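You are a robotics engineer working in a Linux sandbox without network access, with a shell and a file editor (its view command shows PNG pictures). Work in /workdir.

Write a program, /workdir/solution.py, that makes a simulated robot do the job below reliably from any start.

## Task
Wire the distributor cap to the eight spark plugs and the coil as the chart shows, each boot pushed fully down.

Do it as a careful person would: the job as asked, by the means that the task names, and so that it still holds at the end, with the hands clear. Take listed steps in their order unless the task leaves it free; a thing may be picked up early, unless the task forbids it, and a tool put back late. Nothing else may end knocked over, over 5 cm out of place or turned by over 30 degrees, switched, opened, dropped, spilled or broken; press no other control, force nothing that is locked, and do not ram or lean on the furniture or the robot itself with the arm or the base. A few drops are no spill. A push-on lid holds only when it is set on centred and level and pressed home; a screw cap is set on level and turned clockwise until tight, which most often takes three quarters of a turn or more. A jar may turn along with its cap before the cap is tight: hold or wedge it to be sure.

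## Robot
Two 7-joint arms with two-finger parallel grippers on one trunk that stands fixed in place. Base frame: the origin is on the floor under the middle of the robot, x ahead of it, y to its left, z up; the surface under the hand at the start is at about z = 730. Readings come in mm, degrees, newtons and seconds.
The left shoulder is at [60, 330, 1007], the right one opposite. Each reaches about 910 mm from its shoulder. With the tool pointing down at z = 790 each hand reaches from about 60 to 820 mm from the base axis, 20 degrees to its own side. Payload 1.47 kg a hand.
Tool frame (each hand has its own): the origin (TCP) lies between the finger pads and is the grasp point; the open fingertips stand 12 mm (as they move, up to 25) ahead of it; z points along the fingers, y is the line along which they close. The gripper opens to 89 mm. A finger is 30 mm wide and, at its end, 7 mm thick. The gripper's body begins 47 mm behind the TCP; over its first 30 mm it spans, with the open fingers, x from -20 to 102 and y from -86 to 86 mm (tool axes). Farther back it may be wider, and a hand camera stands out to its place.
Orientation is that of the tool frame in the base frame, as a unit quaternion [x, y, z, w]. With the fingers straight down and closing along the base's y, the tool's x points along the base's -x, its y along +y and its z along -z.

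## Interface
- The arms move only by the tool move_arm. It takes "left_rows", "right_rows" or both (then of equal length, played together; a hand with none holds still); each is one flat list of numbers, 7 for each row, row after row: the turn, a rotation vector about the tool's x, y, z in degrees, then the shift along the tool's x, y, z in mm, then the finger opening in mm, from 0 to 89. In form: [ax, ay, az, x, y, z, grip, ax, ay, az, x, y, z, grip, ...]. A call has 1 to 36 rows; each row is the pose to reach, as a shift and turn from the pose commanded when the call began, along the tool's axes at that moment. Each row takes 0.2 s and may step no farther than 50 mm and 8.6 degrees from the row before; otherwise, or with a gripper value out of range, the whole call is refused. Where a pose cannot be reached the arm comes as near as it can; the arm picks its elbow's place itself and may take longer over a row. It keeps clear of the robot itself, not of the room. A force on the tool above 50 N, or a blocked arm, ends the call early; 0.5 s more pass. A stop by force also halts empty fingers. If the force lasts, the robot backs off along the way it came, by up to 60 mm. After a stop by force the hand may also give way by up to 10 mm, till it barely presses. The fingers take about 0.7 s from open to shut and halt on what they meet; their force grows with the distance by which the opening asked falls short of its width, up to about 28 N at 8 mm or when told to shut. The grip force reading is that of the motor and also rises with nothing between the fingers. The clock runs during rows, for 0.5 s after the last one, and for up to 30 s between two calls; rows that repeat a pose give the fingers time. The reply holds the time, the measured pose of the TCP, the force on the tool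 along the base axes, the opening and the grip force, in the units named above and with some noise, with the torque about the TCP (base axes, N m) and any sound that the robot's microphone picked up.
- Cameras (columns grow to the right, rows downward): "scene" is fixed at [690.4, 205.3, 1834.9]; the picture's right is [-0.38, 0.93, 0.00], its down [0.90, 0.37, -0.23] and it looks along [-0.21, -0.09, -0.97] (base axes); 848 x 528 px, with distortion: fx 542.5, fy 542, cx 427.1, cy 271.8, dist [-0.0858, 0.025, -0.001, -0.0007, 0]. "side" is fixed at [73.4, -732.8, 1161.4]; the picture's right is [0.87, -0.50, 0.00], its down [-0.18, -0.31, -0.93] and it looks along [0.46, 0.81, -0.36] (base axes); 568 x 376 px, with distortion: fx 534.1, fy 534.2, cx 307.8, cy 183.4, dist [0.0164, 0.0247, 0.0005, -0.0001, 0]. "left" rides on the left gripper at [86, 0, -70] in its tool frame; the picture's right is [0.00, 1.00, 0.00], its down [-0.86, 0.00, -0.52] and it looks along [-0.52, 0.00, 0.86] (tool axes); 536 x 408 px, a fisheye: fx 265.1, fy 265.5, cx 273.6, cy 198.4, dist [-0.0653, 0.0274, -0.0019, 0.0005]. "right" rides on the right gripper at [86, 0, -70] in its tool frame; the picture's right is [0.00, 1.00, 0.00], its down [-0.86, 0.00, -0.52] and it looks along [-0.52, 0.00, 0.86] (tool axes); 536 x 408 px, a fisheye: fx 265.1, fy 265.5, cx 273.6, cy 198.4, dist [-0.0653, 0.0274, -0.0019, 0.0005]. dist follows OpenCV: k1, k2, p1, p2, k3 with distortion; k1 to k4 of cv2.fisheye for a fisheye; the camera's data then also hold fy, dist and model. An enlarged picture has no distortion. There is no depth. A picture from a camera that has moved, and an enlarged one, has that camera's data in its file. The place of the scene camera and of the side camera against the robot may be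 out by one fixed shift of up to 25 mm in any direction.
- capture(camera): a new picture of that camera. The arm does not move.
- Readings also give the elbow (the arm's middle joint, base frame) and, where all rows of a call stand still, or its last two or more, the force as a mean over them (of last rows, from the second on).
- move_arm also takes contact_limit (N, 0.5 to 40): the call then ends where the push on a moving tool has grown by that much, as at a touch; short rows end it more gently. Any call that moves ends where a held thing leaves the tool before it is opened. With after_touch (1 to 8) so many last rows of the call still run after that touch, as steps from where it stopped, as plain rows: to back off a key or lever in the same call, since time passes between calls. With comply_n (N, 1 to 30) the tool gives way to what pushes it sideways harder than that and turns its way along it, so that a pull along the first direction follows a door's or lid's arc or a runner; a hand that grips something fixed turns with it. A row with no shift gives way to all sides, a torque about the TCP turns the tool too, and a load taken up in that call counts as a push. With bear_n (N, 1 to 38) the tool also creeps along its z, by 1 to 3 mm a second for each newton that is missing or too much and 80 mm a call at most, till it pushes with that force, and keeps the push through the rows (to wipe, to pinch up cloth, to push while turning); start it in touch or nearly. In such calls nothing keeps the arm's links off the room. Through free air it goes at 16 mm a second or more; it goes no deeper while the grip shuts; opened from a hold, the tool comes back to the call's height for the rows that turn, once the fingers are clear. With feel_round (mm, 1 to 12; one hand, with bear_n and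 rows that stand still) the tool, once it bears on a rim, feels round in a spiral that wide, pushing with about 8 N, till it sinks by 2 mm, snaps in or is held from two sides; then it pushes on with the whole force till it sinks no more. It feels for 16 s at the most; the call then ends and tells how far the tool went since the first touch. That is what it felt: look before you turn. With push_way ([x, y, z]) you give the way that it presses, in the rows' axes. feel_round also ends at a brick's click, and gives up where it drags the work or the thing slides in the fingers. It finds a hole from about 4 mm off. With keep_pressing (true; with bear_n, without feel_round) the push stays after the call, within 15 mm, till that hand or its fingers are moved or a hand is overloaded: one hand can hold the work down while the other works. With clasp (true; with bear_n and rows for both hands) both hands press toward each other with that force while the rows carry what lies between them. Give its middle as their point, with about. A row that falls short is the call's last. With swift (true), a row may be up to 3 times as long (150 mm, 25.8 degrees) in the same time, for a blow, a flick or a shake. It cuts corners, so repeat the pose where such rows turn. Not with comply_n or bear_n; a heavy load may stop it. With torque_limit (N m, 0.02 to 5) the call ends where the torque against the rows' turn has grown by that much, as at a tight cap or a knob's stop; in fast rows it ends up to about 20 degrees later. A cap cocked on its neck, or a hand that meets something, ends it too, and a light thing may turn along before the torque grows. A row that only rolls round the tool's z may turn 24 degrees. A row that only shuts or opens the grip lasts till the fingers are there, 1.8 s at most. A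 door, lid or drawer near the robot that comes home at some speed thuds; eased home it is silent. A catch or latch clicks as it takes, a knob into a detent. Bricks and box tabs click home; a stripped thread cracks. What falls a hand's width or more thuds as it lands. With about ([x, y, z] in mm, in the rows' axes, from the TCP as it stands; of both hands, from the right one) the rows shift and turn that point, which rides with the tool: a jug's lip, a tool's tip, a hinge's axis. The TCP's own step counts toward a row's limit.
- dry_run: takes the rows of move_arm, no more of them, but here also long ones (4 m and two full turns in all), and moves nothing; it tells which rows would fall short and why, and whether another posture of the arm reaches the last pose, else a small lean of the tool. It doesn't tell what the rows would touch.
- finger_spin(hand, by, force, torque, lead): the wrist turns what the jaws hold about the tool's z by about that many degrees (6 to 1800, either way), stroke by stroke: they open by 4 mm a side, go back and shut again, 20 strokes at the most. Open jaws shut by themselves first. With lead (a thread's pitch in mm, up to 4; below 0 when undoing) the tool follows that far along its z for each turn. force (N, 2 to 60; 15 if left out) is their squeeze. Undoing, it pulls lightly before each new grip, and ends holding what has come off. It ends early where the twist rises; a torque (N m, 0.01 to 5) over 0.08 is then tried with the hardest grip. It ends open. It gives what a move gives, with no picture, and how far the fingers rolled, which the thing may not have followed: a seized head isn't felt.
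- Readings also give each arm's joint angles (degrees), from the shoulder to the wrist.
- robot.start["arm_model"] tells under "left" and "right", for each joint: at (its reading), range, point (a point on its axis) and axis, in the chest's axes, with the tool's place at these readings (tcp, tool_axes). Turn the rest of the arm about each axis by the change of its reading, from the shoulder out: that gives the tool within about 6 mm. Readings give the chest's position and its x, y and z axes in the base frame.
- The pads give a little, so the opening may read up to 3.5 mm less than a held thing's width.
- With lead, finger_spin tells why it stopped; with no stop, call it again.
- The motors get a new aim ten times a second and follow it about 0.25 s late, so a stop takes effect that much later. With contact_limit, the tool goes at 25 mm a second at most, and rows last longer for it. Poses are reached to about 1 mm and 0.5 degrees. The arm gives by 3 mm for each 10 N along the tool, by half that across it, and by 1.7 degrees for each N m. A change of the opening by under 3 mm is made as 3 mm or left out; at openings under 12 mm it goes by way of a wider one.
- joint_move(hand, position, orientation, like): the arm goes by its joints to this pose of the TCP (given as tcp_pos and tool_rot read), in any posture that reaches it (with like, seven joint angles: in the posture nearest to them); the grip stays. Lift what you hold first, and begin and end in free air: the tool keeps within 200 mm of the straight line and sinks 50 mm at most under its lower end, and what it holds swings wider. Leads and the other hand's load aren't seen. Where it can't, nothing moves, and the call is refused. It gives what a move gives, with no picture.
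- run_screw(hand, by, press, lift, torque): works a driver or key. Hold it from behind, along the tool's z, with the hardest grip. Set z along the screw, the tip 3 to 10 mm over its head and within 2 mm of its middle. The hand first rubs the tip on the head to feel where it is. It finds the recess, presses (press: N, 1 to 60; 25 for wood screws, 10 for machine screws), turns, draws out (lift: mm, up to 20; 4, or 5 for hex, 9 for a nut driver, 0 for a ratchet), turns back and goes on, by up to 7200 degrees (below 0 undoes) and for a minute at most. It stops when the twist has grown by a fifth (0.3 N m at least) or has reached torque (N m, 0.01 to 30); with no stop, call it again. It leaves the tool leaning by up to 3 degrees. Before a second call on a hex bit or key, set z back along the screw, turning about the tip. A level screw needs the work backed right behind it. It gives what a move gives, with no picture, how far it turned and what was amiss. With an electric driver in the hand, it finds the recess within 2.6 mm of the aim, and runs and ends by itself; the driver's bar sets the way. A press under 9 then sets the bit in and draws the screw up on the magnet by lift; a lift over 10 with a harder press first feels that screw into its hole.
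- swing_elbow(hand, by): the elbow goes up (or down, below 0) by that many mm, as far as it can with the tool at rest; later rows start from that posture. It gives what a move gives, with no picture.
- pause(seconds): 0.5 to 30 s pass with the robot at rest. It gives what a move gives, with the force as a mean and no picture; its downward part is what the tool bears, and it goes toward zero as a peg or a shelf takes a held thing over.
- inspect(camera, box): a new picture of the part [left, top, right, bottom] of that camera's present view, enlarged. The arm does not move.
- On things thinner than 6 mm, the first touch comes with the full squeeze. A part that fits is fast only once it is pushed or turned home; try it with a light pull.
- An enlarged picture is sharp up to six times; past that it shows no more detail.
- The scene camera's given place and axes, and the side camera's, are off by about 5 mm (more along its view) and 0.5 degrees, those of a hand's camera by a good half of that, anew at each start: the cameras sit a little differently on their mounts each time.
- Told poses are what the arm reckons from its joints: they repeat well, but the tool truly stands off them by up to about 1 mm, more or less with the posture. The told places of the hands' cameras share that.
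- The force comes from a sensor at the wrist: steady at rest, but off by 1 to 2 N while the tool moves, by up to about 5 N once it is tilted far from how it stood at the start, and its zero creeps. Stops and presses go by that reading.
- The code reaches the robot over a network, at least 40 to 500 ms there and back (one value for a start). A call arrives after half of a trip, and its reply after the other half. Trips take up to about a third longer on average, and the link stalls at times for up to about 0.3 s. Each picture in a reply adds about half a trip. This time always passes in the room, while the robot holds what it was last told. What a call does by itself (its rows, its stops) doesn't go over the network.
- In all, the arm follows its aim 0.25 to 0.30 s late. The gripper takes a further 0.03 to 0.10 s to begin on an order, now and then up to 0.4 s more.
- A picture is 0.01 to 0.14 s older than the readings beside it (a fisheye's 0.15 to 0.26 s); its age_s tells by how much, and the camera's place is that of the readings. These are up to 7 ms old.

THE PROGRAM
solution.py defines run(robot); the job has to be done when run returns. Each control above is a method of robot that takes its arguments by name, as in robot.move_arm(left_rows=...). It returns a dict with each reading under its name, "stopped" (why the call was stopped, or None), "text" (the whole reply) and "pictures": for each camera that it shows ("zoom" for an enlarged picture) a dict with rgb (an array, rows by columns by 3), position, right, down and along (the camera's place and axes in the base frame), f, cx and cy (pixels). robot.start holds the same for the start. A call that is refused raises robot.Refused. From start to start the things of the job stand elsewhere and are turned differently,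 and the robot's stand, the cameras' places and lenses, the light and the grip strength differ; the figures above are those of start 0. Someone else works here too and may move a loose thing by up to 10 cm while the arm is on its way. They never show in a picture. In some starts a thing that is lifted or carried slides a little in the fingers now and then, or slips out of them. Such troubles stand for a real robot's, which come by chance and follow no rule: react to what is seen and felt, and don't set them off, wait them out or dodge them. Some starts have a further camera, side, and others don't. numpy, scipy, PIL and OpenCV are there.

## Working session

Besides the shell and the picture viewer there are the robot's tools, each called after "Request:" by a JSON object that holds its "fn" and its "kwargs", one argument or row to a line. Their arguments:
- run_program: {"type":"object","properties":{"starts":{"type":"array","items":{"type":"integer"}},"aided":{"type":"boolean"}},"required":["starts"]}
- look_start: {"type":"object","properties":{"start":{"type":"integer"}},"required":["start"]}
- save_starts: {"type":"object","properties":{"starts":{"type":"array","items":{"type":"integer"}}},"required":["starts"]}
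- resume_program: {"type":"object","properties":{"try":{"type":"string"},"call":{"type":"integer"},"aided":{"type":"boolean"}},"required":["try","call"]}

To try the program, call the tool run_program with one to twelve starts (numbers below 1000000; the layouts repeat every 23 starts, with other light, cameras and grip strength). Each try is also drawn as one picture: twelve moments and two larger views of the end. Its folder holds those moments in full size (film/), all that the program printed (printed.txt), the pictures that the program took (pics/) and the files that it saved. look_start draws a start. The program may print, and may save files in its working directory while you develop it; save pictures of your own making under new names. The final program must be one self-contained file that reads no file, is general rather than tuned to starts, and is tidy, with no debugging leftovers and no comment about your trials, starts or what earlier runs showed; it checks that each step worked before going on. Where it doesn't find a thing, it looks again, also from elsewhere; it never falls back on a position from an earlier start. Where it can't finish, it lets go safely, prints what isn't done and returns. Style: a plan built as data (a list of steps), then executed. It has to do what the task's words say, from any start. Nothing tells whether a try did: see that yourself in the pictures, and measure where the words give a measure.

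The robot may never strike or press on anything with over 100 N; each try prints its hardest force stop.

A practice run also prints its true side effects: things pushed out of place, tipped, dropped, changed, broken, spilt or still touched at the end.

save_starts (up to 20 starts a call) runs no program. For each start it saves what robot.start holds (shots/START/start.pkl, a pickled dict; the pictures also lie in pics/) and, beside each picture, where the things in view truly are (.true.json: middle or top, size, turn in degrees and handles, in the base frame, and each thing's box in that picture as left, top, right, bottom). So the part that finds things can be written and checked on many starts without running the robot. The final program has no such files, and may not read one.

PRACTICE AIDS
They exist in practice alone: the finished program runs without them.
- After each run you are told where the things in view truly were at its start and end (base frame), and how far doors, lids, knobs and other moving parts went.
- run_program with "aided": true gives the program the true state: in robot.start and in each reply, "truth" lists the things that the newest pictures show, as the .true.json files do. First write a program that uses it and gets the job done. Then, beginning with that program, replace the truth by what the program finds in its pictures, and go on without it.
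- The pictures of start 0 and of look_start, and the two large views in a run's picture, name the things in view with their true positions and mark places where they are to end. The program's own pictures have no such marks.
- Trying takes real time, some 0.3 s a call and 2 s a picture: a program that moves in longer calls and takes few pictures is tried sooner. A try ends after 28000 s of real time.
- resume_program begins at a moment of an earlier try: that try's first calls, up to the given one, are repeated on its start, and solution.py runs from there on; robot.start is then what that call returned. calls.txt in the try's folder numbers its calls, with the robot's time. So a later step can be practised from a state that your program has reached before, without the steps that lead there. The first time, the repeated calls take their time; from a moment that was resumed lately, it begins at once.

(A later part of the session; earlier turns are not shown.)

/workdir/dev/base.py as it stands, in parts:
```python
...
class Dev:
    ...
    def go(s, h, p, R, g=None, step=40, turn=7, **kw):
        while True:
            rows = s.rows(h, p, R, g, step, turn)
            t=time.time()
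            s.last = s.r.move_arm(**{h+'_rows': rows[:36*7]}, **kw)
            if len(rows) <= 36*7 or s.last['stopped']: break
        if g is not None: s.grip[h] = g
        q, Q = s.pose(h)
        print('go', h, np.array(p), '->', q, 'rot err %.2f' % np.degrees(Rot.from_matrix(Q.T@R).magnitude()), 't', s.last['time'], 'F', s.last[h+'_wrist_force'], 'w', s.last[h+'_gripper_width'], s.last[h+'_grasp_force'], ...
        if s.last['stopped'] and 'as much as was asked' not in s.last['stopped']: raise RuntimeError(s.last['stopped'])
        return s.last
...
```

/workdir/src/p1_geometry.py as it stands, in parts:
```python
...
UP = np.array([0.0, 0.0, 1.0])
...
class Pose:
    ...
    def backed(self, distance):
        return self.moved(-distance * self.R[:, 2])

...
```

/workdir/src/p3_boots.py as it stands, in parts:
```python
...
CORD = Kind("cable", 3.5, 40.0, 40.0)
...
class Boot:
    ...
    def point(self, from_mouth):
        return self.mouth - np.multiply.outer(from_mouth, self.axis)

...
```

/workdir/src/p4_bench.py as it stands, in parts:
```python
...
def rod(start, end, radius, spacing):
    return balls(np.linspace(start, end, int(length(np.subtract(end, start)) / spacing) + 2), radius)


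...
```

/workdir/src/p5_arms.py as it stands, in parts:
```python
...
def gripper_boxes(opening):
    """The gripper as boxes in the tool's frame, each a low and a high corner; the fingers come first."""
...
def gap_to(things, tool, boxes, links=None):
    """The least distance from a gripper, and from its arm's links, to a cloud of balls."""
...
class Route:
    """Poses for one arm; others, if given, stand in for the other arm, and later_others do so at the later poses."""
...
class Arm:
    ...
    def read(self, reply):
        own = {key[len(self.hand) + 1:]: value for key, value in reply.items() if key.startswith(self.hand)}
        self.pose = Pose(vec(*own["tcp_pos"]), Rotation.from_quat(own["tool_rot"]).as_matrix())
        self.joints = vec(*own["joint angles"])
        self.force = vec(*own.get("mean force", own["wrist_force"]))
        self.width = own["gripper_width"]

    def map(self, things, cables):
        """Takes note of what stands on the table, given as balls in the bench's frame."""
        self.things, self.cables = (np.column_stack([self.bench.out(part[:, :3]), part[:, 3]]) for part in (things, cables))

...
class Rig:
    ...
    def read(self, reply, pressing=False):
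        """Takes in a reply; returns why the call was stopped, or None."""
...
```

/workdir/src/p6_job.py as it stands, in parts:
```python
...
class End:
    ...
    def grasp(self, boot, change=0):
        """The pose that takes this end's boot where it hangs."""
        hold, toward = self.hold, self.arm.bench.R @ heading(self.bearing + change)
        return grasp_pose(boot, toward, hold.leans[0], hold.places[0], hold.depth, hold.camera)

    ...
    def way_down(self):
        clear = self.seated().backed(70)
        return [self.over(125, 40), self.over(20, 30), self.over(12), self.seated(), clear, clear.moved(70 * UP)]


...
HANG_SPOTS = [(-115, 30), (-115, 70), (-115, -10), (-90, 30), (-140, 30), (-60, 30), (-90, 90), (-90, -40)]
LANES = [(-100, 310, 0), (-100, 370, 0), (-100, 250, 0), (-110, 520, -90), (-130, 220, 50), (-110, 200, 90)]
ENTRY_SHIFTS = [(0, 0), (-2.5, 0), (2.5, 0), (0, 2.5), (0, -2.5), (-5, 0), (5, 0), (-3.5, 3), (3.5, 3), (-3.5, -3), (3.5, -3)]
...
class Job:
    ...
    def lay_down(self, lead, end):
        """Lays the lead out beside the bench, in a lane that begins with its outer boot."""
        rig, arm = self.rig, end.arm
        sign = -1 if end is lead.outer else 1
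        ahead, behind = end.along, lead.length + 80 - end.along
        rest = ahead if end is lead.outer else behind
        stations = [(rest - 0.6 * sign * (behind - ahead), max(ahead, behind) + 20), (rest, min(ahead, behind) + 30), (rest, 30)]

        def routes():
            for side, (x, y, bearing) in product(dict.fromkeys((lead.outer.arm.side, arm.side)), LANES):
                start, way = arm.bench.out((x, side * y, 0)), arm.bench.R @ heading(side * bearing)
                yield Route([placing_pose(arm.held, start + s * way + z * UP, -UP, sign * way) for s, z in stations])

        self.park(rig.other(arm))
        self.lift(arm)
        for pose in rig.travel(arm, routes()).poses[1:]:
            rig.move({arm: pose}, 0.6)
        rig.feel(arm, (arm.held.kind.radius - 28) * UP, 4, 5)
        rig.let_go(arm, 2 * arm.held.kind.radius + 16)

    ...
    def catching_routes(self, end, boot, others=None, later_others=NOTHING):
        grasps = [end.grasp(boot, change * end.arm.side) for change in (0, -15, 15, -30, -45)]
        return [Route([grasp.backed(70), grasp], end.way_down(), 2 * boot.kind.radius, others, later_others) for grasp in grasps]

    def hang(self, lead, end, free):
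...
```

```bash
cd /workdir; python3 - <<'E'
p='src/p6_job.py'; s=open(p).read()
s=s.replace('''        grasps = [end.grasp(boot, change * end.arm.side) for change in (0, -15, 15, -30, -45)]
        return [Route([grasp.backed(70), grasp], end.way_down(), 2 * boot.kind.radius, others, later_others) for grasp in grasps]
''','''        """Ways to take a hanging boot from those sides where the gripper does not push its cable away."""
        bend = boot.point(boot.kind.length + 14)
        cable = rod(bend, bend + 130 * UP, CORD.radius, 5)
        grasps = [end.grasp(boot, change * end.arm.side) for change in (0, -15, 15, -30, -45, 30, 45, -60, 60, -75, 75, -90, 90)]
        grasps.sort(key=lambda grasp: -min(gap_to(cable, grasp, gripper_boxes(50)), 2))
        return [Route([grasp.backed(70), grasp], end.way_down(), 2 * boot.kind.radius, others, later_others) for grasp in grasps[:6]]
''')
s=s.replace('''        rest = ahead if end is lead.outer else behind
        stations = [(rest - 0.6 * sign * (behind - ahead), max(ahead, behind) + 20), (rest, min(ahead, behind) + 30), (rest, 30)]
''','''        rest, draw, hanging = ahead if end is lead.outer else behind, 0.8 * sign * (behind - ahead), max(ahead, behind)
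        stations = [(rest - draw, hanging + 20)]
        stations += [(rest - draw * (1 - sin), 30 + (hanging - 70) * cos) for cos, sin, _ in map(heading, (0, 30, 60, 90))]
''')
s=s.replace('''"""Lays the lead out beside the bench, in a lane that begins with its outer boot."""''','''"""Lays the lead out beside the bench, in a lane that begins with its outer boot; an arc spares the cable."""''')
s=s.replace("LANES = [(-100, 310, 0), (-100, 370, 0), (-100, 250, 0),","LANES = [(-130, 310, 0), (-130, 370, 0), (-130, 250, 0),")
s=s.replace("arm.side)), LANES):","arm.side)), self.lanes()):") if 0 else s
open(p,'w').write(s)
E
sh(){ echo == $1; sed -n "$2p" runs/015_start$1/log.txt | grep -v "TRUTH\|look\|> check" | sed 's/r *[0-9]* c/c/; s/q\[[^]]*\]//;s/moved.*//;s/move_arm//;s/stopped in row \([0-9]*\) ([a-z ]*): the force on the tool/S\1/; s/changed by.*//' | cut -c14-100; }; n=$(grep -n "TROUBLE in fit " runs/015_start18/log.txt | cut -d: -f1); sh 18 $((n-82)),$n | paste - - | cut -c1-170
```

```text
== 18	   l p[614 196 851]  F[-2 -1  0] w18.7 n17 S11 
   l p[614 194 850]  F[-2  0  0] w18.7 n1 	< centre True
> centre left	   l p[616 193 850]  F[-2  0  0] w18.7 n13 S7 
   l p[611 194 850]  F[-1  0  0] w18.7 n17 S9 	   l p[613 194 850]  F[-2  0  0] w18.7 n1 
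< centre True	< enter [-1.3  0.  -0.2] home False off [ 0.2 -0.1 24.7]
> push plug 7	   l p[614 194 846]  F[-2 -1  1] w18.7 n1 
   l p[614 193 843]  F[-2  0  3] w18.7 n1 	   l p[614 194 842]  F[-4  1  8] w18.7 n1 
   l p[614 194 838]  F[-1  0  6] w18.7 n1 	   l p[614 193 835]  F[-3  0 10] w18.7 n1 
   l p[614 194 835]  F[-4  2 16] w18.7 n1 	   l p[613 194 834]  F[-4  1 22] w18.7 n1 
   l p[613 194 833]  F[-3  1 26] w18.7 n1 	   l p[613 194 833]  F[-4  1 32] w18.7 n1 
   l p[614 194 829]  F[ 2 -1 -7] w18.7 n1  heard: snap	< push False home False off [ 0.5 -0.5  3.4]
> regrip plug 7	  neck_shift 0.0
   l p[614 194 829]  F[-2  0  0] w24.0 n1 	   l p[614 194 833]  F[-2  0  0] w24.0 n1 
   l p[614 194 833]  F[-2  0  0] w18.7 n1 	> push plug 7
   l p[614 194 833]  F[-4  2  7] w18.7 n1 	   l p[614 194 832]  F[-5  2 15] w18.7 n1 
   l p[613 194 832]  F[-5  2 20] w18.7 n1 	   l p[613 194 831]  F[-4  2 24] w18.7 n1 
   l p[614 194 831]  F[-5  1 30] w18.7 n1 	   l p[614 194 831]  F[-3  1 35] w18.7 n1 
   l p[614 194 831]  F[-2  0 38] w18.7 n1 	   l p[614 194 830]  F[-4  1 41] w18.7 n1 
   l p[614 194 830]  F[-1  0  0] w18.7 n1 	< push False home False off [ 0.6 -0.3  0.3]
> regrip plug 7	  neck_shift 0.0
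   l p[614 194 830]  F[-2  0  0] w24.0 n1 	   l p[614 194 830]  F[-2  0  0] w24.0 n1 
   l p[614 194 830]  F[-2  0  0] w18.7 n1 	> push plug 7
   l p[614 194 830]  F[-4  1  8] w18.7 n1 	   l p[614 194 830]  F[-5  2 14] w18.7 n1 
   l p[614 194 830]  F[-3  2 19] w18.7 n1 	   l p[614 194 830]  F[-5  2 27] w18.7 n1 
   l p[614 194 830]  F[-6  2 34] w18.7 n1 	   l p[614 194 830]  F[-3  2 36] w18.7 n1 
   l p[613 194 829]  F[-4  0 40] w18.7 n1 	   l p[614 194 829]  F[ 0 -1  0] w18.7 n1 
< push False home False off [ 0.5 -0.4 -0.2]	> regrip plug 7
  neck_shift 0.0	   l p[613 194 829]  F[-1  0  0] w24.0 n1 
   l p[613 194 829]  F[-1  0  0] w24.0 n1 	   l p[614 194 829]  F[-1  0  0] w18.7 n1 
> push plug 7	   l p[614 195 829]  F[-4  1  8] w18.7 n1 
   l p[614 195 829]  F[-5  1 14] w18.7 n1 	   l p[614 195 829]  F[-4  2 21] w18.7 n1 
   l p[614 195 829]  F[-5  2 27] w18.7 n1 	   l p[614 195 829]  F[-4  2 34] w18.7 n1 
   l p[614 195 829]  F[-4  1 36] w18.7 n1 	   l p[614 195 829]  F[-4  1 41] w18.7 n1 
   l p[614 194 829]  F[-1  0  1] w18.7 n1 	< push False home False off [ 0.8 -0.4 -0.2]
> regrip plug 7	  neck_shift 0.0
   l p[613 195 830]  F[-2  0  0] w24.0 n1 	   l p[613 195 829]  F[-2  0  0] w24.0 n1 
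   l p[614 195 829]  F[1 0 0] w18.7 n1 	> draw_off plug 7
   l p[613 195 884]  F[-2  0  0] w18.7 n10  heard: pop	TROUBLE in fit the boot does not snap home on plug 7
```

```bash
cd /workdir && ls && wc -l src/*.py dev/*.py && cat build.sh
```

```text
build.sh
dev
pics
runs
shots
solution.py
src
start0
v
    88 src/p1_geometry.py
    91 src/p2_camera.py
   255 src/p3_boots.py
   157 src/p4_bench.py
   440 src/p5_arms.py
   720 src/p6_job.py
    82 dev/base.py
    18 dev/ck.py
    23 dev/e1.py
    25 dev/e2.py
    24 dev/e3.py
    15 dev/e4.py
    30 dev/e5.py
    24 dev/e6.py
     6 dev/ends.py
    25 dev/kin.py
    26 dev/lib.py
   118 dev/mock.py
    10 dev/mont.py
    10 dev/res.py
    17 dev/t1.py
    13 dev/t10.py
    13 dev/t11.py
    13 dev/t2.py
    25 dev/t3.py
    14 dev/t4.py
    17 dev/t5.py
    15 dev/t6.py
    24 dev/t7.py
    29 dev/t8.py
     8 dev/t9.py
    10 dev/u1.py
    15 dev/u10.py
    17 dev/u11.py
    12 dev/u12.py
    15 dev/u13.py
    20 dev/u2.py
    24 dev/u3.py
    14 dev/u4.py
     5 dev/u5.py
     8 dev/u6.py
    12 dev/u7.py
    33 dev/u8.py
    10 dev/u9.py
    12 dev/w1.py
    18 dev/w2.py
    46 dev/w3.py
    32 dev/w4.py
    10 dev/w5.py
    19 dev/w6.py
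   127 dev/wrap.py
     1 dev/x1.py
    22 dev/y1.py
    17 dev/y2.py
     4 dev/y3.py
  2878 total
#!/bin/bash
# usage: build.sh [final | extra dev files...]
cd /workdir
if [ "$1" = final ]; then cat src/p*.py > solution.py; else cat src/p*.py dev/wrap.py "$@" > solution.py; fi
python3 -c "import ast;ast.parse(open('solution.py').read())" && wc -l solution.py
```

```bash
cd /workdir && sed -n 1,520p src/p6_job.py
```

```text
# ---------------------------------------------------------------- leads and how they are held


@dataclass(frozen=True)
class Hold:
    """How a boot sits in the fingers; see grasp_pose. The first of the leans and of the places is the best."""
    leans: tuple
    places: tuple
    depth: float
    camera: int


PLUG_HOLD = Hold((15, 5, 25), (28, 21, 35, 16), 6, 1)
COIL_HOLD = Hold((35, 28), (16,), 6, 1)
TOWER_HOLD = Hold((55,), (12,), -2, -1)
CORD_HOLD = Hold((0,), (20,), 4, 1)
MOST_FAULTS = 4


def grasp_pose(boot, toward, lean, from_mouth, depth, camera):
    """The tool pose that takes a boot from the side.

    The fingers come along toward, leaning back to the cable's side by lean. The middle of their tips ends
    from_mouth along the boot and depth past its axis. camera is 1 for the cable's side and -1 for the other.
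    """
    toward = square_to(toward, boot.axis)
    cos, sin, _ = heading(lean)
    z, x = toward * cos + boot.axis * sin, camera * (toward * sin - boot.axis * cos)
    return Pose(boot.point(from_mouth) + depth * toward - fingertip(18) * z, np.column_stack([x, np.cross(z, x), z]))


def placing_pose(held, mouth, toward, axis=-UP):
    """The tool pose that has the held boot's mouth at a place, with the fingers coming along toward."""
    def frame(along, across):
        across = square_to(across, along)
        return np.column_stack([along, across, np.cross(along, across)])

    R = frame(axis, toward) @ frame(held.axis, UP).T
    return Pose(mouth - R @ held.mouth, R)


@dataclass
class End:
    """One end of a lead: its post, the arm that fits it, and from which bearing the fingers best come."""
    post: Post
    arm: Arm
    hold: Hold
    bearing: float
    way: np.ndarray = None  # the direction in which the fingers do come to the post
    along: float = 0.0      # how far along the lead from this end they hold it
    faults: int = 0         # what has gone wrong since they took it
    home: bool = False      # the boot is fast on its post
    left: bool = False      # and the hand has let go of it

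    def grasp(self, boot, change=0):
        """The pose that takes this end's boot where it hangs."""
        hold, toward = self.hold, self.arm.bench.R @ heading(self.bearing + change)
        return grasp_pose(boot, toward, hold.leans[0], hold.places[0], hold.depth, hold.camera)

    @property
    def held(self):
        """How the boot sits in the hand, or will sit once it is taken."""
        upright = Boot(self.post.kind, np.zeros(3), -UP)
        return self.arm.held or upright.into(self.grasp(upright))

    @property
    def awry(self):
        """Whether the hand holds this end in a way that is no good for fitting it."""
        return self.held.kind is CORD or self.faults >= MOST_FAULTS

    @property
    def height(self):
        """How high the boot's mouth is over the post's tip."""
        return self.held.out(self.arm.pose).mouth[2] - self.arm.table - self.post.top

    def over(self, height, back=0.0):
        """The pose with the boot's mouth that high over the post's tip and that far short of it."""
        return placing_pose(self.held, self.arm.bench.out(self.post.at(self.post.top + height)) - back * self.way, self.way)

    def seated(self):
        return self.over(self.post.seat - self.post.top)

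    def way_down(self):
        clear = self.seated().backed(70)
        return [self.over(125, 40), self.over(20, 30), self.over(12), self.seated(), clear, clear.moved(70 * UP)]


@dataclass
class Lead:
    """The outer end goes to a plug or the coil, the inner one to the cap."""
    cable: str
    outer: End
    inner: End
    caught: tuple = None  # the end that was taken second, and where both hands were then

    @property
    def ends(self):
        return self.outer, self.inner

    @property
    def length(self):
        return 270 if self.cable == "red" else 170

    @property
    def done(self):
        return self.outer.left and self.inner.left


@dataclass
class Grasp:
    """A way to take a lying lead by a boot or a piece of its cable, that far along from the outer end."""
    cost: float
    boot: Boot
    along: float
    route: Route


def cube(middle, half, spacing=4.0):
    return middle + grid(*[np.arange(-h, h + 0.1, spacing) for h in np.broadcast_to(half, 3)]).reshape(-1, 3)


def lies_under(course, other):
    """Whether another cable crosses over this one."""
    rises = (other[:, 2] - course[:, 2:])[cdist(course[:, :2], other[:, :2]) < 8]
    return len(rises) > 0 and rises.mean() > 2


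def clutter_round(views, boot):
    """Balls where other cables and boots lie round this boot."""
    places = cube(boot.middle, (45, 45, 4.5), 3)
    filled = np.min([view.at(np.max(list(view.layers.values()), 0), places) for view in views], 0) > 0.6
    own = cdist(places, boot.point(np.arange(0, boot.kind.length + 20, 4))).min(1) < boot.kind.radius + 2
    return balls(places[filled & ~own], 1.0)


def grasps_on(arm, hold, boot, views, cost=0.0, along=0.0):
    """The best ways to take a lying boot that keep clear of the table and the bench."""
    clutter = np.vstack([clutter_round(views, boot), arm.cables])
    things = arm.things[length(arm.things[:, :3] - boot.middle) < 260]
    found = []
    for roll, lean, place, spare in product((0, 10, -10, 20, -20, 35, -35, 50, -50), hold.leans, hold.places, (16, 8)):
        opening = 2 * boot.kind.radius + spare
        boxes = gripper_boxes(opening)
        toward = turn(boot.axis, roll) @ square_to(-UP, boot.axis)
        for depth in np.arange(hold.depth, boot.kind.radius / 3 - 15 * heading(lean)[1], -1) if toward[2] < -0.3 else ():
            pose = grasp_pose(boot, toward, lean, place, depth, hold.camera)
            if lowest(pose, boxes) > arm.table + 0.15 * boot.kind.radius and gap_to(things, pose, boxes) > 1:
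                faults = (abs(roll) + abs(lean - hold.leans[0]), abs(place - hold.places[0]), 16 - spare, hold.depth - depth,
                          np.clip(2 - gap_to(clutter, pose, boxes), 0, 6))
                route = Route([pose.backed(100), pose], opening=opening)
                found.append(Grasp(cost + vec(0.2, 0.35, 0.25, 0.5, 2) @ faults, boot, along, route))
                break
    return sorted(found, key=lambda grasp: grasp.cost)[:12]


# ---------------------------------------------------------------- the job

BENCH_SEARCH = [(470, 30), (470, 200), (470, -140), (620, 30), (340, 30)]
CALIBRATION_VIEWS = [(180, -5, 200), (90, -70, 250), (90, -31, 200), (30, -5, 200), (20, 30, 300)]
FIRST_LOOK = {"red": (-60, 280), "yellow": (20, 420)}
LEAD_SEARCH = [(90, 250), (-100, 60), (-60, 430), (120, 400), (-60, 220), (60, 40), (-60, -180), (-40, -360)]
HANG_SPOTS = [(-115, 30), (-115, 70), (-115, -10), (-90, 30), (-140, 30), (-60, 30), (-90, 90), (-90, -40)]
LANES = [(-130, 310, 0), (-130, 370, 0), (-130, 250, 0), (-110, 520, -90), (-130, 220, 50), (-110, 200, 90)]
ENTRY_SHIFTS = [(0, 0), (-2.5, 0), (2.5, 0), (0, 2.5), (0, -2.5), (-5, 0), (5, 0), (-3.5, 3), (3.5, 3), (-3.5, -3), (3.5, -3)]
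PUSH_LIMITS = (27, 39, 39, 39)
MOST_STEPS, MOST_TROUBLES = 40, 10


class Job:
    def __init__(self, robot):
        self.rig = Rig(robot)
        self.posts = bench_posts(22.5)
        self.leads = {}
        self.missed = []
        self.troubles = 0

    def attempt(self, step, *arguments):
        """Does a step; tells whether it worked."""
        try:
            step(*arguments)
            return True
        except (Trouble, self.rig.robot.Refused, ValueError) as trouble:
            print(f"{step.__name__}: {trouble}")
            self.troubles += 1
            return False

    def varied(self, options):
        """The options, beginning with another one after each trouble."""
        first = self.troubles % len(options)
        return [*options[first:], *options[:first]]

    def park(self, *arms):
        for arm in arms or sorted(self.rig.arms, key=lambda arm: -arm.height):
            self.rig.rest(arm)

    # ------------------------------------------------------------ getting to know the bench

    def fitted(self):
        return [end.post for lead in self.leads.values() for end in lead.ends if end.left]

    def map_bench(self):
        boots = [boot_shape(Boot(post.kind, post.at(post.seat), -UP)) for post in self.fitted()]
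        arches = [arch_shape(lead.inner.post, lead.outer.post, lead.length) for lead in self.leads.values() if lead.done]
        things = np.vstack([bench_shape(self.posts), *boots])
        for arm in self.rig.arms:
            arm.map(things, np.vstack([NOTHING, *arches]))

    def wide_view(self, arm, target, distance, radius):
        """A view from high up, by which the camera's colours are set."""
        view = self.rig.view(arm, target, attitude(180, self.varied((-22, -14, -30))[0]), distance, radius, 1.3)
        gains = table_gains(view)
        arm.gains, view.rgb = arm.gains * gains, view.rgb * gains
        return view

    def find_bench(self):
        for x, y in self.varied(BENCH_SEARCH):
            arm = self.rig.left if y > 0 else self.rig.right
            self.park(self.rig.other(arm))
            target = vec(x, y, arm.table)
            bench = rough_bench(self.wide_view(arm, target, 440, 210), target + BRASS_HEIGHT * UP)
            if bench:
                self.rig.left.bench = self.rig.right.bench = bench
                return self.map_bench()
        raise Trouble("the distributor cap was not found")

    def calibrate(self, hand):
        """Measures where this arm finds the bench, how its camera sits, and which tower is number 1."""
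        rig, arm = self.rig, getattr(self.rig, hand)
        self.park(rig.other(arm))
        arm.mount_error = Pose(np.zeros(3), np.eye(3))
        cap, target = arm.bench.out([BRASS[8], BRASS[8] + (20, 0, 0)])
        self.wide_view(arm, cap, 340, 260)
        views = [rig.look(arm, cap, 140)]
        for yaw, tilt, distance in CALIBRATION_VIEWS:
            views.append(rig.view(arm, target, arm.facing(yaw + self.varied((0, 15, -15))[0], tilt), distance, 110, off_axis=31))
        arm.bench, arm.mount_error = adjust_bench(views, arm.bench)
        views[0].pose = views[0].pose.then(arm.mount_error)
        self.posts = bench_posts(first_tower(views[0], arm.bench))
        self.map_bench()

    # ------------------------------------------------------------ taking a lead off the table

    def survey(self, arm, x, y):
        """Two pictures of the table round a spot on the arm's side, and the regions that they show."""
        middle = vec(x, arm.side * y, 10)
        attitudes = [turn(arm.bench.R[:, 0], -arm.side * roll) @ arm.facing(180, -10) for roll in (24, -6)]
        views = [self.rig.view(arm, arm.bench.out(middle), R, 370, 165, 1.35, 19) for R in attitudes]
        return views, [arm.bench.out(places) for places in lying_places(cube(middle + 46 * UP, (160, 200, 48)))]

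    def loose_boots(self, arm, views, regions, kind, cable):
        """The loose boots of one kind, each with the course of its cable."""
        fitted = [arm.bench.out(post.at(post.top)) for post in self.fitted()]
        found = []
        for guess in find_boots(views, kind, cable, regions):
            boot = fit_boot(views, guess)
            if guess.score > max(boot.score, 0.45) + 0.2:
                boot = guess
            course = trace(views, boot, cable, arm.table)
            known = (any(length(boot.middle - other.middle) < 15 for other, _ in found)
                     or any(length((boot.middle - tip)[:2]) < 18 for tip in fitted))
            if boot.score > 0.45 and len(course) > 5 and boot.middle[2] > arm.table + 3 and not known:
                found.append((boot, course))
        return found

    def boot_grasps(self, lead, views, loose):
        """Ways to take leads by the outer boot; those that lie on top, or on the bench, cost least."""
        arm = lead.outer.arm
        for boot, course in loose:
            x, y, _ = arm.bench.into(boot.middle)
            buried = sum(lies_under(course, other) for _, other in loose)
            misses = sum(length(boot.middle - place) < 20 for place in self.missed)
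            cost = 10 * buried + 15 * misses - 10 * (course[:, 2].max() > arm.table + 40) - 5 * boot.score - 0.01 * abs(y) + 0.02 * x
            if misses < 2:
                yield from grasps_on(arm, lead.outer.hold, boot, views, cost)

    def cable_grasps(self, lead, views, loose):
        """Ways to take leads by the cable; those near the outer boot cost least."""
        arm = lead.outer.arm
        for boot, course in loose:
            for i in range(2, len(course) - 1, 2):
                axis, along = unit(course[i - 1] - course[i + 1]), 10 * i
                if boot.kind is not lead.outer.post.kind:
                    axis, along = -axis, lead.length - along
                middle = np.append(course[i, :2], max(course[i, 2], arm.table + CORD.radius))
                misses = sum(length(middle - place) < 30 for place in self.missed)
                buried = sum(lies_under(course, other) for _, other in loose)
                if middle[2] < arm.table + 80:
                    piece = Boot(CORD, middle + CORD.length / 2 * axis, axis)
                    yield from grasps_on(arm, CORD_HOLD, piece, views, along / 30 + 10 * buried + 15 * misses, along + 50)

    def best_grasp(self, lead, views, regions):
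        """How best to take one of the leads in view: by its outer boot, or else by its cable. None if there is no way."""
        arm = lead.outer.arm
        for kind in dict.fromkeys(end.post.kind for end in lead.ends):
            loose = self.loose_boots(arm, views, regions, kind, lead.cable)
            for ways in (self.boot_grasps, self.cable_grasps) if kind is lead.outer.post.kind else (self.cable_grasps,):
                for grasp in sorted(ways(lead, views, loose), key=lambda grasp: grasp.cost)[:40]:
                    if self.rig.postures(arm, grasp.route):
                        return grasp
        return None

    def pick(self, lead):
        """Finds a loose lead and takes it."""
        arm = lead.outer.arm
        self.park()
        for spot in [FIRST_LOOK[lead.cable], *LEAD_SEARCH]:
            try:
                views, regions = self.survey(arm, *spot)
            except Trouble:
                continue
            grasp = self.best_grasp(lead, views, regions)
            if grasp:
                self.missed.append(grasp.boot.middle)
                (self.take_cable if grasp.boot.kind is CORD else self.take_boot)(lead, grasp)
                self.missed.pop()
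                lead.outer.along, lead.outer.faults = grasp.along, 0
                return self.rig.move({arm: arm.pose.backed(100)})
        raise Trouble(f"no {lead.cable} lead lies within reach")

    def look_closely(self, arm, grasp, cable):
        """The boot as two near pictures show it, and those pictures."""
        boot, R = grasp.boot, grasp.route.poses[-1].R
        views = [self.rig.view(arm, boot.middle, turn(boot.axis, roll) @ R, 215, 50, off_axis=24) for roll in (22, -22)]
        axes = directions(600)
        near = find_boots(views, boot.kind, cable, [cube(boot.point(boot.kind.length), 20, 2.5)], axes[axes @ boot.axis > 0.7])
        near = [fit_boot(views, found) for found in [boot, *near[:2]] if length(found.middle - boot.middle) < 20]
        boot = max(near, key=lambda found: found.score)
        if boot.score < 0.35:
            raise Trouble("the boot is no longer where it was seen")
        resting = arm.table + boot.kind.radius
        if abs(boot.middle[2] - resting) < 4.5 and abs(boot.axis[2]) < 0.15:
            boot = at_height(views, boot, resting)
        return boot, views

    def approach(self, arm, grasps):
        """Brings the open fingers near to the best grasp that the arm can make, and returns its pose."""
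        arm.opening = 40
        route = self.rig.travel(arm, [grasp.route for grasp in grasps])
        arm.opening = route.opening
        self.rig.move({arm: route.poses[-1].backed(35)})
        return route.poses[-1]

    def close_in(self, arm, pose, boot, beyond=0.0):
        """Feels the last of the way to a grasp, or as far beyond it as there is room, and shuts the fingers."""
        self.rig.feel(arm, pose.backed(-beyond).p - arm.pose.p, 4, 5)
        if arm.pose.into(pose.p)[2] > 4:
            raise Trouble(f"the {arm.hand} fingers met something on their way")
        self.rig.close_on(arm, boot)

    def take_boot(self, lead, grasp):
        arm = lead.outer.arm
        boot, views = self.look_closely(arm, grasp, lead.cable)
        pose = self.approach(arm, grasps_on(arm, lead.outer.hold, boot, views))
        near = [self.rig.look(arm, boot.middle, 45)]
        seen = at_height(near, fit_boot(near, boot), boot.middle[2])
        shift = seen.middle - boot.middle
        if seen.score < 0.35 or length(shift) > 6:
            raise Trouble("the boot has moved")
        self.close_in(arm, pose.moved(shift), boot.moved(shift))

    def take_cable(self, lead, grasp):
        arm = lead.outer.arm
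        self.close_in(arm, self.approach(arm, [grasp]), grasp.boot, beyond=3)

    def lift(self, arm):
        """Raises what the hand holds straight up, as far as the arm can, till it hangs free."""
        for height in (400, 340, 280, 220):
            if height < arm.height + 20 or self.rig.try_move(arm, arm.pose.moved((height - arm.height) * UP), 0.7):
                return

    def lay_down(self, lead, end):
        """Lays the lead out beside the bench, in a lane that begins with its outer boot; an arc spares the cable."""
        rig, arm = self.rig, end.arm
        sign = -1 if end is lead.outer else 1
        ahead, behind = end.along, lead.length + 80 - end.along
        rest, draw, hanging = ahead if end is lead.outer else behind, 0.8 * sign * (behind - ahead), max(ahead, behind)
        stations = [(rest - draw, hanging + 20)]
        stations += [(rest - draw * (1 - sin), 30 + (hanging - 70) * cos) for cos, sin, _ in map(heading, (0, 30, 60, 90))]

        def routes():
            for side, (x, y, bearing) in product(dict.fromkeys((lead.outer.arm.side, arm.side)), LANES):
                start, way = arm.bench.out((x, side * y, 0)), arm.bench.R @ heading(side * bearing)
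                yield Route([placing_pose(arm.held, start + s * way + z * UP, -UP, sign * way) for s, z in stations])

        self.park(rig.other(arm))
        self.lift(arm)
        for pose in rig.travel(arm, routes()).poses[1:]:
            rig.move({arm: pose}, 0.6)
        rig.feel(arm, (arm.held.kind.radius - 28) * UP, 4, 5)
        rig.let_go(arm, 2 * arm.held.kind.radius + 16)

    # ------------------------------------------------------------ getting both ends in hand

    def choose_way(self, end, others):
        """Sets the direction from which the hand comes to its post; returns the arm's shape there."""
        rig, arm, post = self.rig, end.arm, end.post
        opening = 2 * post.kind.radius + 3
        boxes = gripper_boxes(opening)
        near = np.vstack([arm.things, arm.cables[arm.cables[:, 2] < arm.table + 160]])
        near = near[length(near[:, :2] - arm.bench.out(post.at(0))[:2]) > 12]
        choices = []
        for change in range(-50, 51, 10):
            end.way = arm.bench.R @ heading(end.bearing + change)
            poses = end.way_down()
            for ease, joints in rig.postures(arm, Route(poses, opening=opening, others=NOTHING))[:1]:
                room = 2 * min(gap_to(near, poses[3], boxes), 3) + min(gap_to(others, poses[2], boxes), 5)
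                choices.append((ease / 2 + room - abs(change) / 8, end.way, arm.chain.follow(joints, path_through(poses[:4]))[-1]))
        if not choices:
            raise Trouble(f"the {arm.hand} arm cannot get at {post.name}")
        _, end.way, joints = max(choices, key=lambda choice: choice[0])
        return arm.shape(joints, opening)

    def catching_routes(self, end, boot, others=None, later_others=NOTHING):
        """Ways to take a hanging boot from those sides where the gripper does not push its cable away."""
        bend = boot.point(boot.kind.length + 14)
        cable = rod(bend, bend + 130 * UP, CORD.radius, 5)
        grasps = [end.grasp(boot, change * end.arm.side) for change in (0, -15, 15, -30, -45, 30, 45, -60, 60, -75, 75, -90, 90)]
        grasps.sort(key=lambda grasp: -min(gap_to(cable, grasp, gripper_boxes(50)), 2))
        return [Route([grasp.backed(70), grasp], end.way_down(), 2 * boot.kind.radius, others, later_others) for grasp in grasps[:6]]

    def hang(self, lead, end, free):
        """Holds the lead by one end so that the free one hangs in front of the bench; returns how that should hang."""
        rig, arm = self.rig, end.arm
        inward = -arm.side * arm.bench.R[:, 1]
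        axis = -UP * heading(40)[0] - inward * heading(40)[1]
        sag = 97 * inward - (lead.length - 70) * UP

        def holding(x, y):
            neck = arm.bench.out((x, arm.side * y, 260)) - sag
            return placing_pose(arm.held, neck + arm.held.kind.length * axis, arm.bench.R @ heading(end.bearing), axis)

        def hanging(pose):
            return Boot(free.post.kind, arm.held.out(pose).point(arm.held.kind.length) + sag - free.post.kind.length * UP, -UP)

        def routes():
            for x, y in np.roll(HANG_SPOTS, -end.faults, 0):
                pose = holding(x, y - 0.6 * arm.side * arm.bench.out((x, 0, 0))[1])
                route = Route([pose], end.way_down(), 2 * end.post.kind.radius)
                for _, joints in rig.postures(arm, route)[:1]:
                    if any(rig.postures(free.arm, way) for way in self.catching_routes(free, hanging(pose), arm.shape(joints))):
                        yield route

        if arm.height < 200 and arm.side * arm.bench.into(arm.pose.p)[1] > 180:
            rig.travel(arm, [Route([holding(x, y)]) for x, y in product((-115, -60, -170, 0), (220, 170, 120))])
        elif arm.height < 300:
            self.lift(arm)
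        rig.travel(arm, routes())
        return hanging(arm.pose)

    def watch(self, lead, end, expected):
        """The hanging boot as the camera of the arm that is to take it finds it, and whether it hangs still."""
        rig, arm, R = self.rig, end.arm, end.grasp(expected).R

        def views_of(boot, yaws, distance, radius):
            return [rig.view(arm, boot.middle, turn(UP, yaw * arm.side) @ R, distance, radius) for yaw in yaws]

        views, axes = views_of(expected, (-35, 5), 250, 85), directions(400)
        found = find_boots(views, expected.kind, lead.cable, [cube(expected.point(expected.kind.length), 60)], axes[axes[:, 2] < -0.6])
        found = [boot for boot in found if boot.axis[2] < -0.6]
        if not found:
            return expected, False
        boot = fit_boot(views, found[0])
        views = views_of(boot, (12, -28), 200, 40)
        again = rig.look(arm, boot.middle, 40)
        boot = fit_boot(views, fit_boot(views, boot))
        before, after = (again.pixels(fit_boot([view], boot).middle) for view in (views[-1], again))
        return boot, boot.score > 0.62 and length(after - before) < 1.2 * again.scale(boot.middle)

    def settle(self, arm, boot):
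        """Stills a swaying lead by resting its free boot on the table for a moment."""
        rig, raised = self.rig, arm.pose
        if rig.try_move(arm, raised.moved((arm.table - 12 - boot.mouth[2]) * UP), 0.5):
            rig.wait(2)
            rig.move({arm: raised}, 0.25)
        else:
            rig.wait(30)

    def check_grip(self, lead, end, allowed):
        """Corrects by a picture where the boot sits in the hand; more than the allowed correction is a trouble."""
        arm = end.arm
        boot = arm.held.out(arm.pose)
        shift = neck_shift(self.rig.look(arm, boot.middle, 45), boot, lead.cable)
        arm.held = arm.held.moved(shift * arm.held.axis)
        if abs(shift) > allowed:
            end.faults = MOST_FAULTS
            raise Trouble(f"the boot for {end.post.name} sits {abs(shift):.0f} mm off in the fingers")

    def catch(self, lead, holding, end):
        """Lets the free end of a lead hang from one hand, and takes it with the other."""
        rig, arm = self.rig, end.arm
        self.park(arm)
        self.choose_way(lead.outer, self.choose_way(lead.inner, NOTHING))
        expected = self.hang(lead, holding, end)
        arm.cables = np.vstack([arm.cables, rod(expected.mouth, expected.mouth + 180 * UP, 20, 20)])
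        boot, still = self.watch(lead, end, expected)
        if not still:
            self.park(arm)
            self.settle(holding.arm, boot)
            boot, _ = self.watch(lead, end, expected)
        if boot.score < 0.4:
            raise Trouble("the hanging boot does not show clearly")
        arm.opening = 50
        roomy = self.catching_routes(end, boot, later_others=holding.arm.shape_at(holding.way_down()[0]))
        rig.move({arm: rig.travel(arm, roomy + self.catching_routes(end, boot)).poses[-1]}, 0.6)
        rig.close_on(arm, boot)
        lead.caught = end, {hand: hand.pose for hand in rig.arms}
        end.along = 0
        self.check_grip(lead, end, 3)
        holding.faults = end.faults = 0

    def carry(self, lead, height, back):
        self.rig.move({end.arm: end.over(height, back) for end in lead.ends})

    def undo_catch(self, lead):
        """Goes back to where the second end was taken, and lets it hang again."""
        end, poses = lead.caught
        if end.arm.height < 200:
            self.carry(lead, 125, 40)
        self.rig.move(poses)
```

```bash
cd /workdir && sed -n 520,720p src/p6_job.py
```

```text
        self.rig.move(poses)
        self.rig.let_go(end.arm, 50)

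    # ------------------------------------------------------------ fitting a lead

    def centre(self, arm, direction):
        """Feels for the inside of the boot's mouth both ways and goes to the middle; tells whether both sides were felt."""
        middle, walls = arm.pose, []
        for sign in (1, -1):
            if self.rig.feel(arm, direction * (10 * sign + (middle.p - arm.pose.p) @ direction), 0.8):
                walls.append((arm.pose.p - middle.p) @ direction)
        self.rig.move({arm: middle.moved(np.mean(walls) * direction) if len(walls) == 2 else middle})
        return len(walls) == 2

    def enter(self, end):
        """Lowers the boot over the post's tip and centres it there by feel; returns what the force reads when it is free."""
        rig, arm, start = self.rig, end.arm, end.over(3)
        along = square_to(start.R[:, 2], UP)
        across = np.cross(UP, along)
        inside = 7.0 if end.post.kind is GREY else 4.2
        for u, v in ENTRY_SHIFTS:
            rig.move({arm: start.moved(u * along + v * across)})
            zero = arm.force
            touched = rig.feel(arm, -(3 + inside) * UP, 1.5)
            entered = not touched or end.height < -2.8
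            if touched:
                rig.move({arm: arm.pose.moved((1.5 if entered else 4) * UP)})
            if entered:
                break
        else:
            raise Trouble(f"the boot does not go over the tip of {end.post.name}")
        for _ in range(3):
            if self.centre(arm, along) and self.centre(arm, across):
                return zero
            if rig.feel(arm, -3 * UP, 1.0):
                rig.move({arm: arm.pose.moved(1.5 * UP)})
        raise Trouble(f"the tip of {end.post.name} is not felt in the boot")

    def push(self, end, zero, limit):
        """Pushes the boot straight down, giving way sideways; tells whether it snapped home and is pressed fully down."""
        rig, arm = self.rig, end.arm
        upright, aim, force = arm.pose.R, arm.aim, arm.force - zero
        for _ in range(22):
            shift = 0.3 * force * (1, 1, 0) - (4 if force[2] < 30 else 2.5) * UP
            aim = Pose(aim.p + shift, turn(turn_vector(upright @ arm.pose.R.T), 0.5) @ aim.R)
            stopped = rig.play({arm: [aim]}, pressing=True)
            end.home = end.home or "snap" in rig.heard
            force = arm.force - zero
            if stopped or length(force) > 42 or force[2] > (24 if end.home else limit):
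                break
        rig.play({arm: [Pose(arm.pose.p, upright)]})
        return end.home and 20 < force[2] < 33

    def regrip(self, lead, end):
        """Lets the boot right itself on its post, and takes it again where it belongs in the fingers."""
        rig, arm = self.rig, end.arm
        self.check_grip(lead, end, np.inf)
        boot = arm.held.out(arm.pose).moved(max(0, end.post.seat - end.post.top - end.height) * UP)
        too_low = end.hold.places[0] - (boot.mouth - arm.pose.out(fingertip(18) * UP)) @ boot.axis
        rig.release(arm, 2 * boot.kind.radius + 5)
        rig.move({arm: arm.pose.moved(max(0, too_low) * UP)})
        rig.close_on(arm, boot)

    def draw_off(self, end):
        """Pulls the held boot up off its post. If the fingers slide off it instead, it counts as fast."""
        end.home, end.left = True, False
        self.rig.move({end.arm: end.arm.pose.moved(55 * UP)}, 0.2)
        end.home = False

    def fit(self, lead, end):
        end.faults += 1
        self.check_grip(lead, end, 9)
        self.rig.move({end.arm: end.over(12)})
        zero = self.enter(end)
        for limit in PUSH_LIMITS:
            if self.push(end, zero, limit):
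                return
            self.regrip(lead, end)
        if not end.home:
            self.draw_off(end)
            raise Trouble(f"the boot does not snap home on {end.post.name}")

    def fit_inner(self, lead):
        self.carry(lead, 125, 40)
        self.carry(lead, 20, 30)
        self.fit(lead, lead.inner)

    def leave(self, end):
        self.rig.let_go(end.arm, 2 * end.post.kind.radius + 7)
        end.left = True
        self.map_bench()
        self.rig.rise(end.arm)

    def pull_off(self, end):
        """Takes a fitted boot off its post again."""
        rig, arm = self.rig, end.arm
        seated, opening = end.seated(), 2 * end.post.kind.radius + 7
        rig.grip(arm, opening)
        rig.travel(arm, [Route([seated.backed(70), seated, seated.moved(55 * UP)], opening=opening, others=NOTHING)])
        rig.move({arm: seated}, 0.4)
        rig.close_on(arm, end.held.out(seated))
        end.faults = 0
        self.draw_off(end)

    # ------------------------------------------------------------ one lead from first to last

    def next_step(self, lead):
        """What to do with a lead, from what the hands hold and which ends are on their posts."""
        outer, inner = lead.ends
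        held = [end for end in lead.ends if end.arm.held]
        awry = any(end.awry for end in held)
        for end in lead.ends:
            if end.home and not end.left:
                return self.leave, end
        if inner.home:
            return (self.fit, lead, outer) if held and not awry else (self.pull_off, inner)
        if len(held) == 2:
            return (self.undo_catch, lead) if awry else (self.fit_inner, lead)
        if held:
            return (self.lay_down, lead, held[0]) if awry else (self.catch, lead, held[0], inner if held[0] is outer else outer)
        return self.pick, lead

    def retreat(self, lead):
        """After a trouble, takes the hands that are low away from the posts and the table."""
        for end in lead.ends:
            arm = end.arm
            end.faults += bool(arm.held)
            if arm.height < 150 and not (arm.held and end.home):
                if not arm.held:
                    self.rig.grip(arm, max(arm.opening, 2 * end.post.kind.radius + 7))
                self.rig.try_move(arm, arm.pose.moved(45 * UP) if arm.held else arm.pose.backed(70), 0.5)

    def set_down(self, arm):
        """Lowers the hand as far as there is room and lets go."""
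        try:
            for drop in range(440, 0, -40):
                if self.rig.try_move(arm, arm.pose.moved(-drop * UP), 0.6):
                    break
        finally:
            self.rig.let_go(arm, 40)

    def give_up(self, lead):
        """Gets a lead that could not be fitted out of the hands without dropping it."""
        if all(end.arm.held for end in lead.ends) and not lead.inner.home:
            self.attempt(self.undo_catch, lead)
        for end in lead.ends:
            if end.arm.held and not lead.inner.home:
                self.attempt(self.lay_down, lead, end)
            if end.arm.held:
                self.attempt(self.set_down, end.arm)

    def lead_between(self, cable, outer, inner):
        arm = self.rig.left if outer.y > 0 else self.rig.right
        return Lead(cable, End(outer, arm, PLUG_HOLD if outer.kind is GREY else COIL_HOLD, -90 * arm.side),
                    End(inner, self.rig.other(arm), TOWER_HOLD, 0))

    def wire(self, cable, outer, inner):
        """Fits a lead between two posts, unless it is fitted already."""
        lead = self.leads.setdefault(outer, self.lead_between(cable, self.posts[outer], self.posts[inner]))
        most_troubles = self.troubles + MOST_TROUBLES
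        for _ in range(MOST_STEPS):
            if lead.done or self.troubles >= most_troubles:
                break
            self.map_bench()
            if not self.attempt(*self.next_step(lead)):
                self.attempt(self.retreat, lead)
        self.give_up(lead)


# ---------------------------------------------------------------- the plan

SETUP = [
    (Job.park,),
    (Job.find_bench,),
    (Job.calibrate, "left"),
    (Job.calibrate, "right"),
]
# Far towers come first, so that no fitted lead is in the hands' way.
WIRING = [
    (Job.wire, "red", "plug 6", "tower 6"),
    (Job.wire, "red", "plug 3", "tower 3"),
    (Job.wire, "yellow", "coil", "centre"),
    (Job.wire, "red", "plug 5", "tower 5"),
    (Job.wire, "red", "plug 4", "tower 4"),
    (Job.wire, "red", "plug 7", "tower 7"),
    (Job.wire, "red", "plug 8", "tower 8"),
    (Job.wire, "red", "plug 1", "tower 1"),
    (Job.wire, "red", "plug 2", "tower 2"),
]
# The second round takes up any lead that the first had to leave.
PLAN = SETUP + WIRING + WIRING + [(Job.park,)]


def run(robot):
    job = Job(robot)
    for action, *arguments in PLAN:
        if not any(job.attempt(action, job, *arguments) for _ in range(3)):
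            break
    wired = {outer for outer, lead in job.leads.items() if lead.done}
    missing = [f"{inner} to {outer}" for _, _, outer, inner in WIRING if outer not in wired]
    print("Not done: " + ", ".join(missing) if missing else "All nine leads are fitted.")
```

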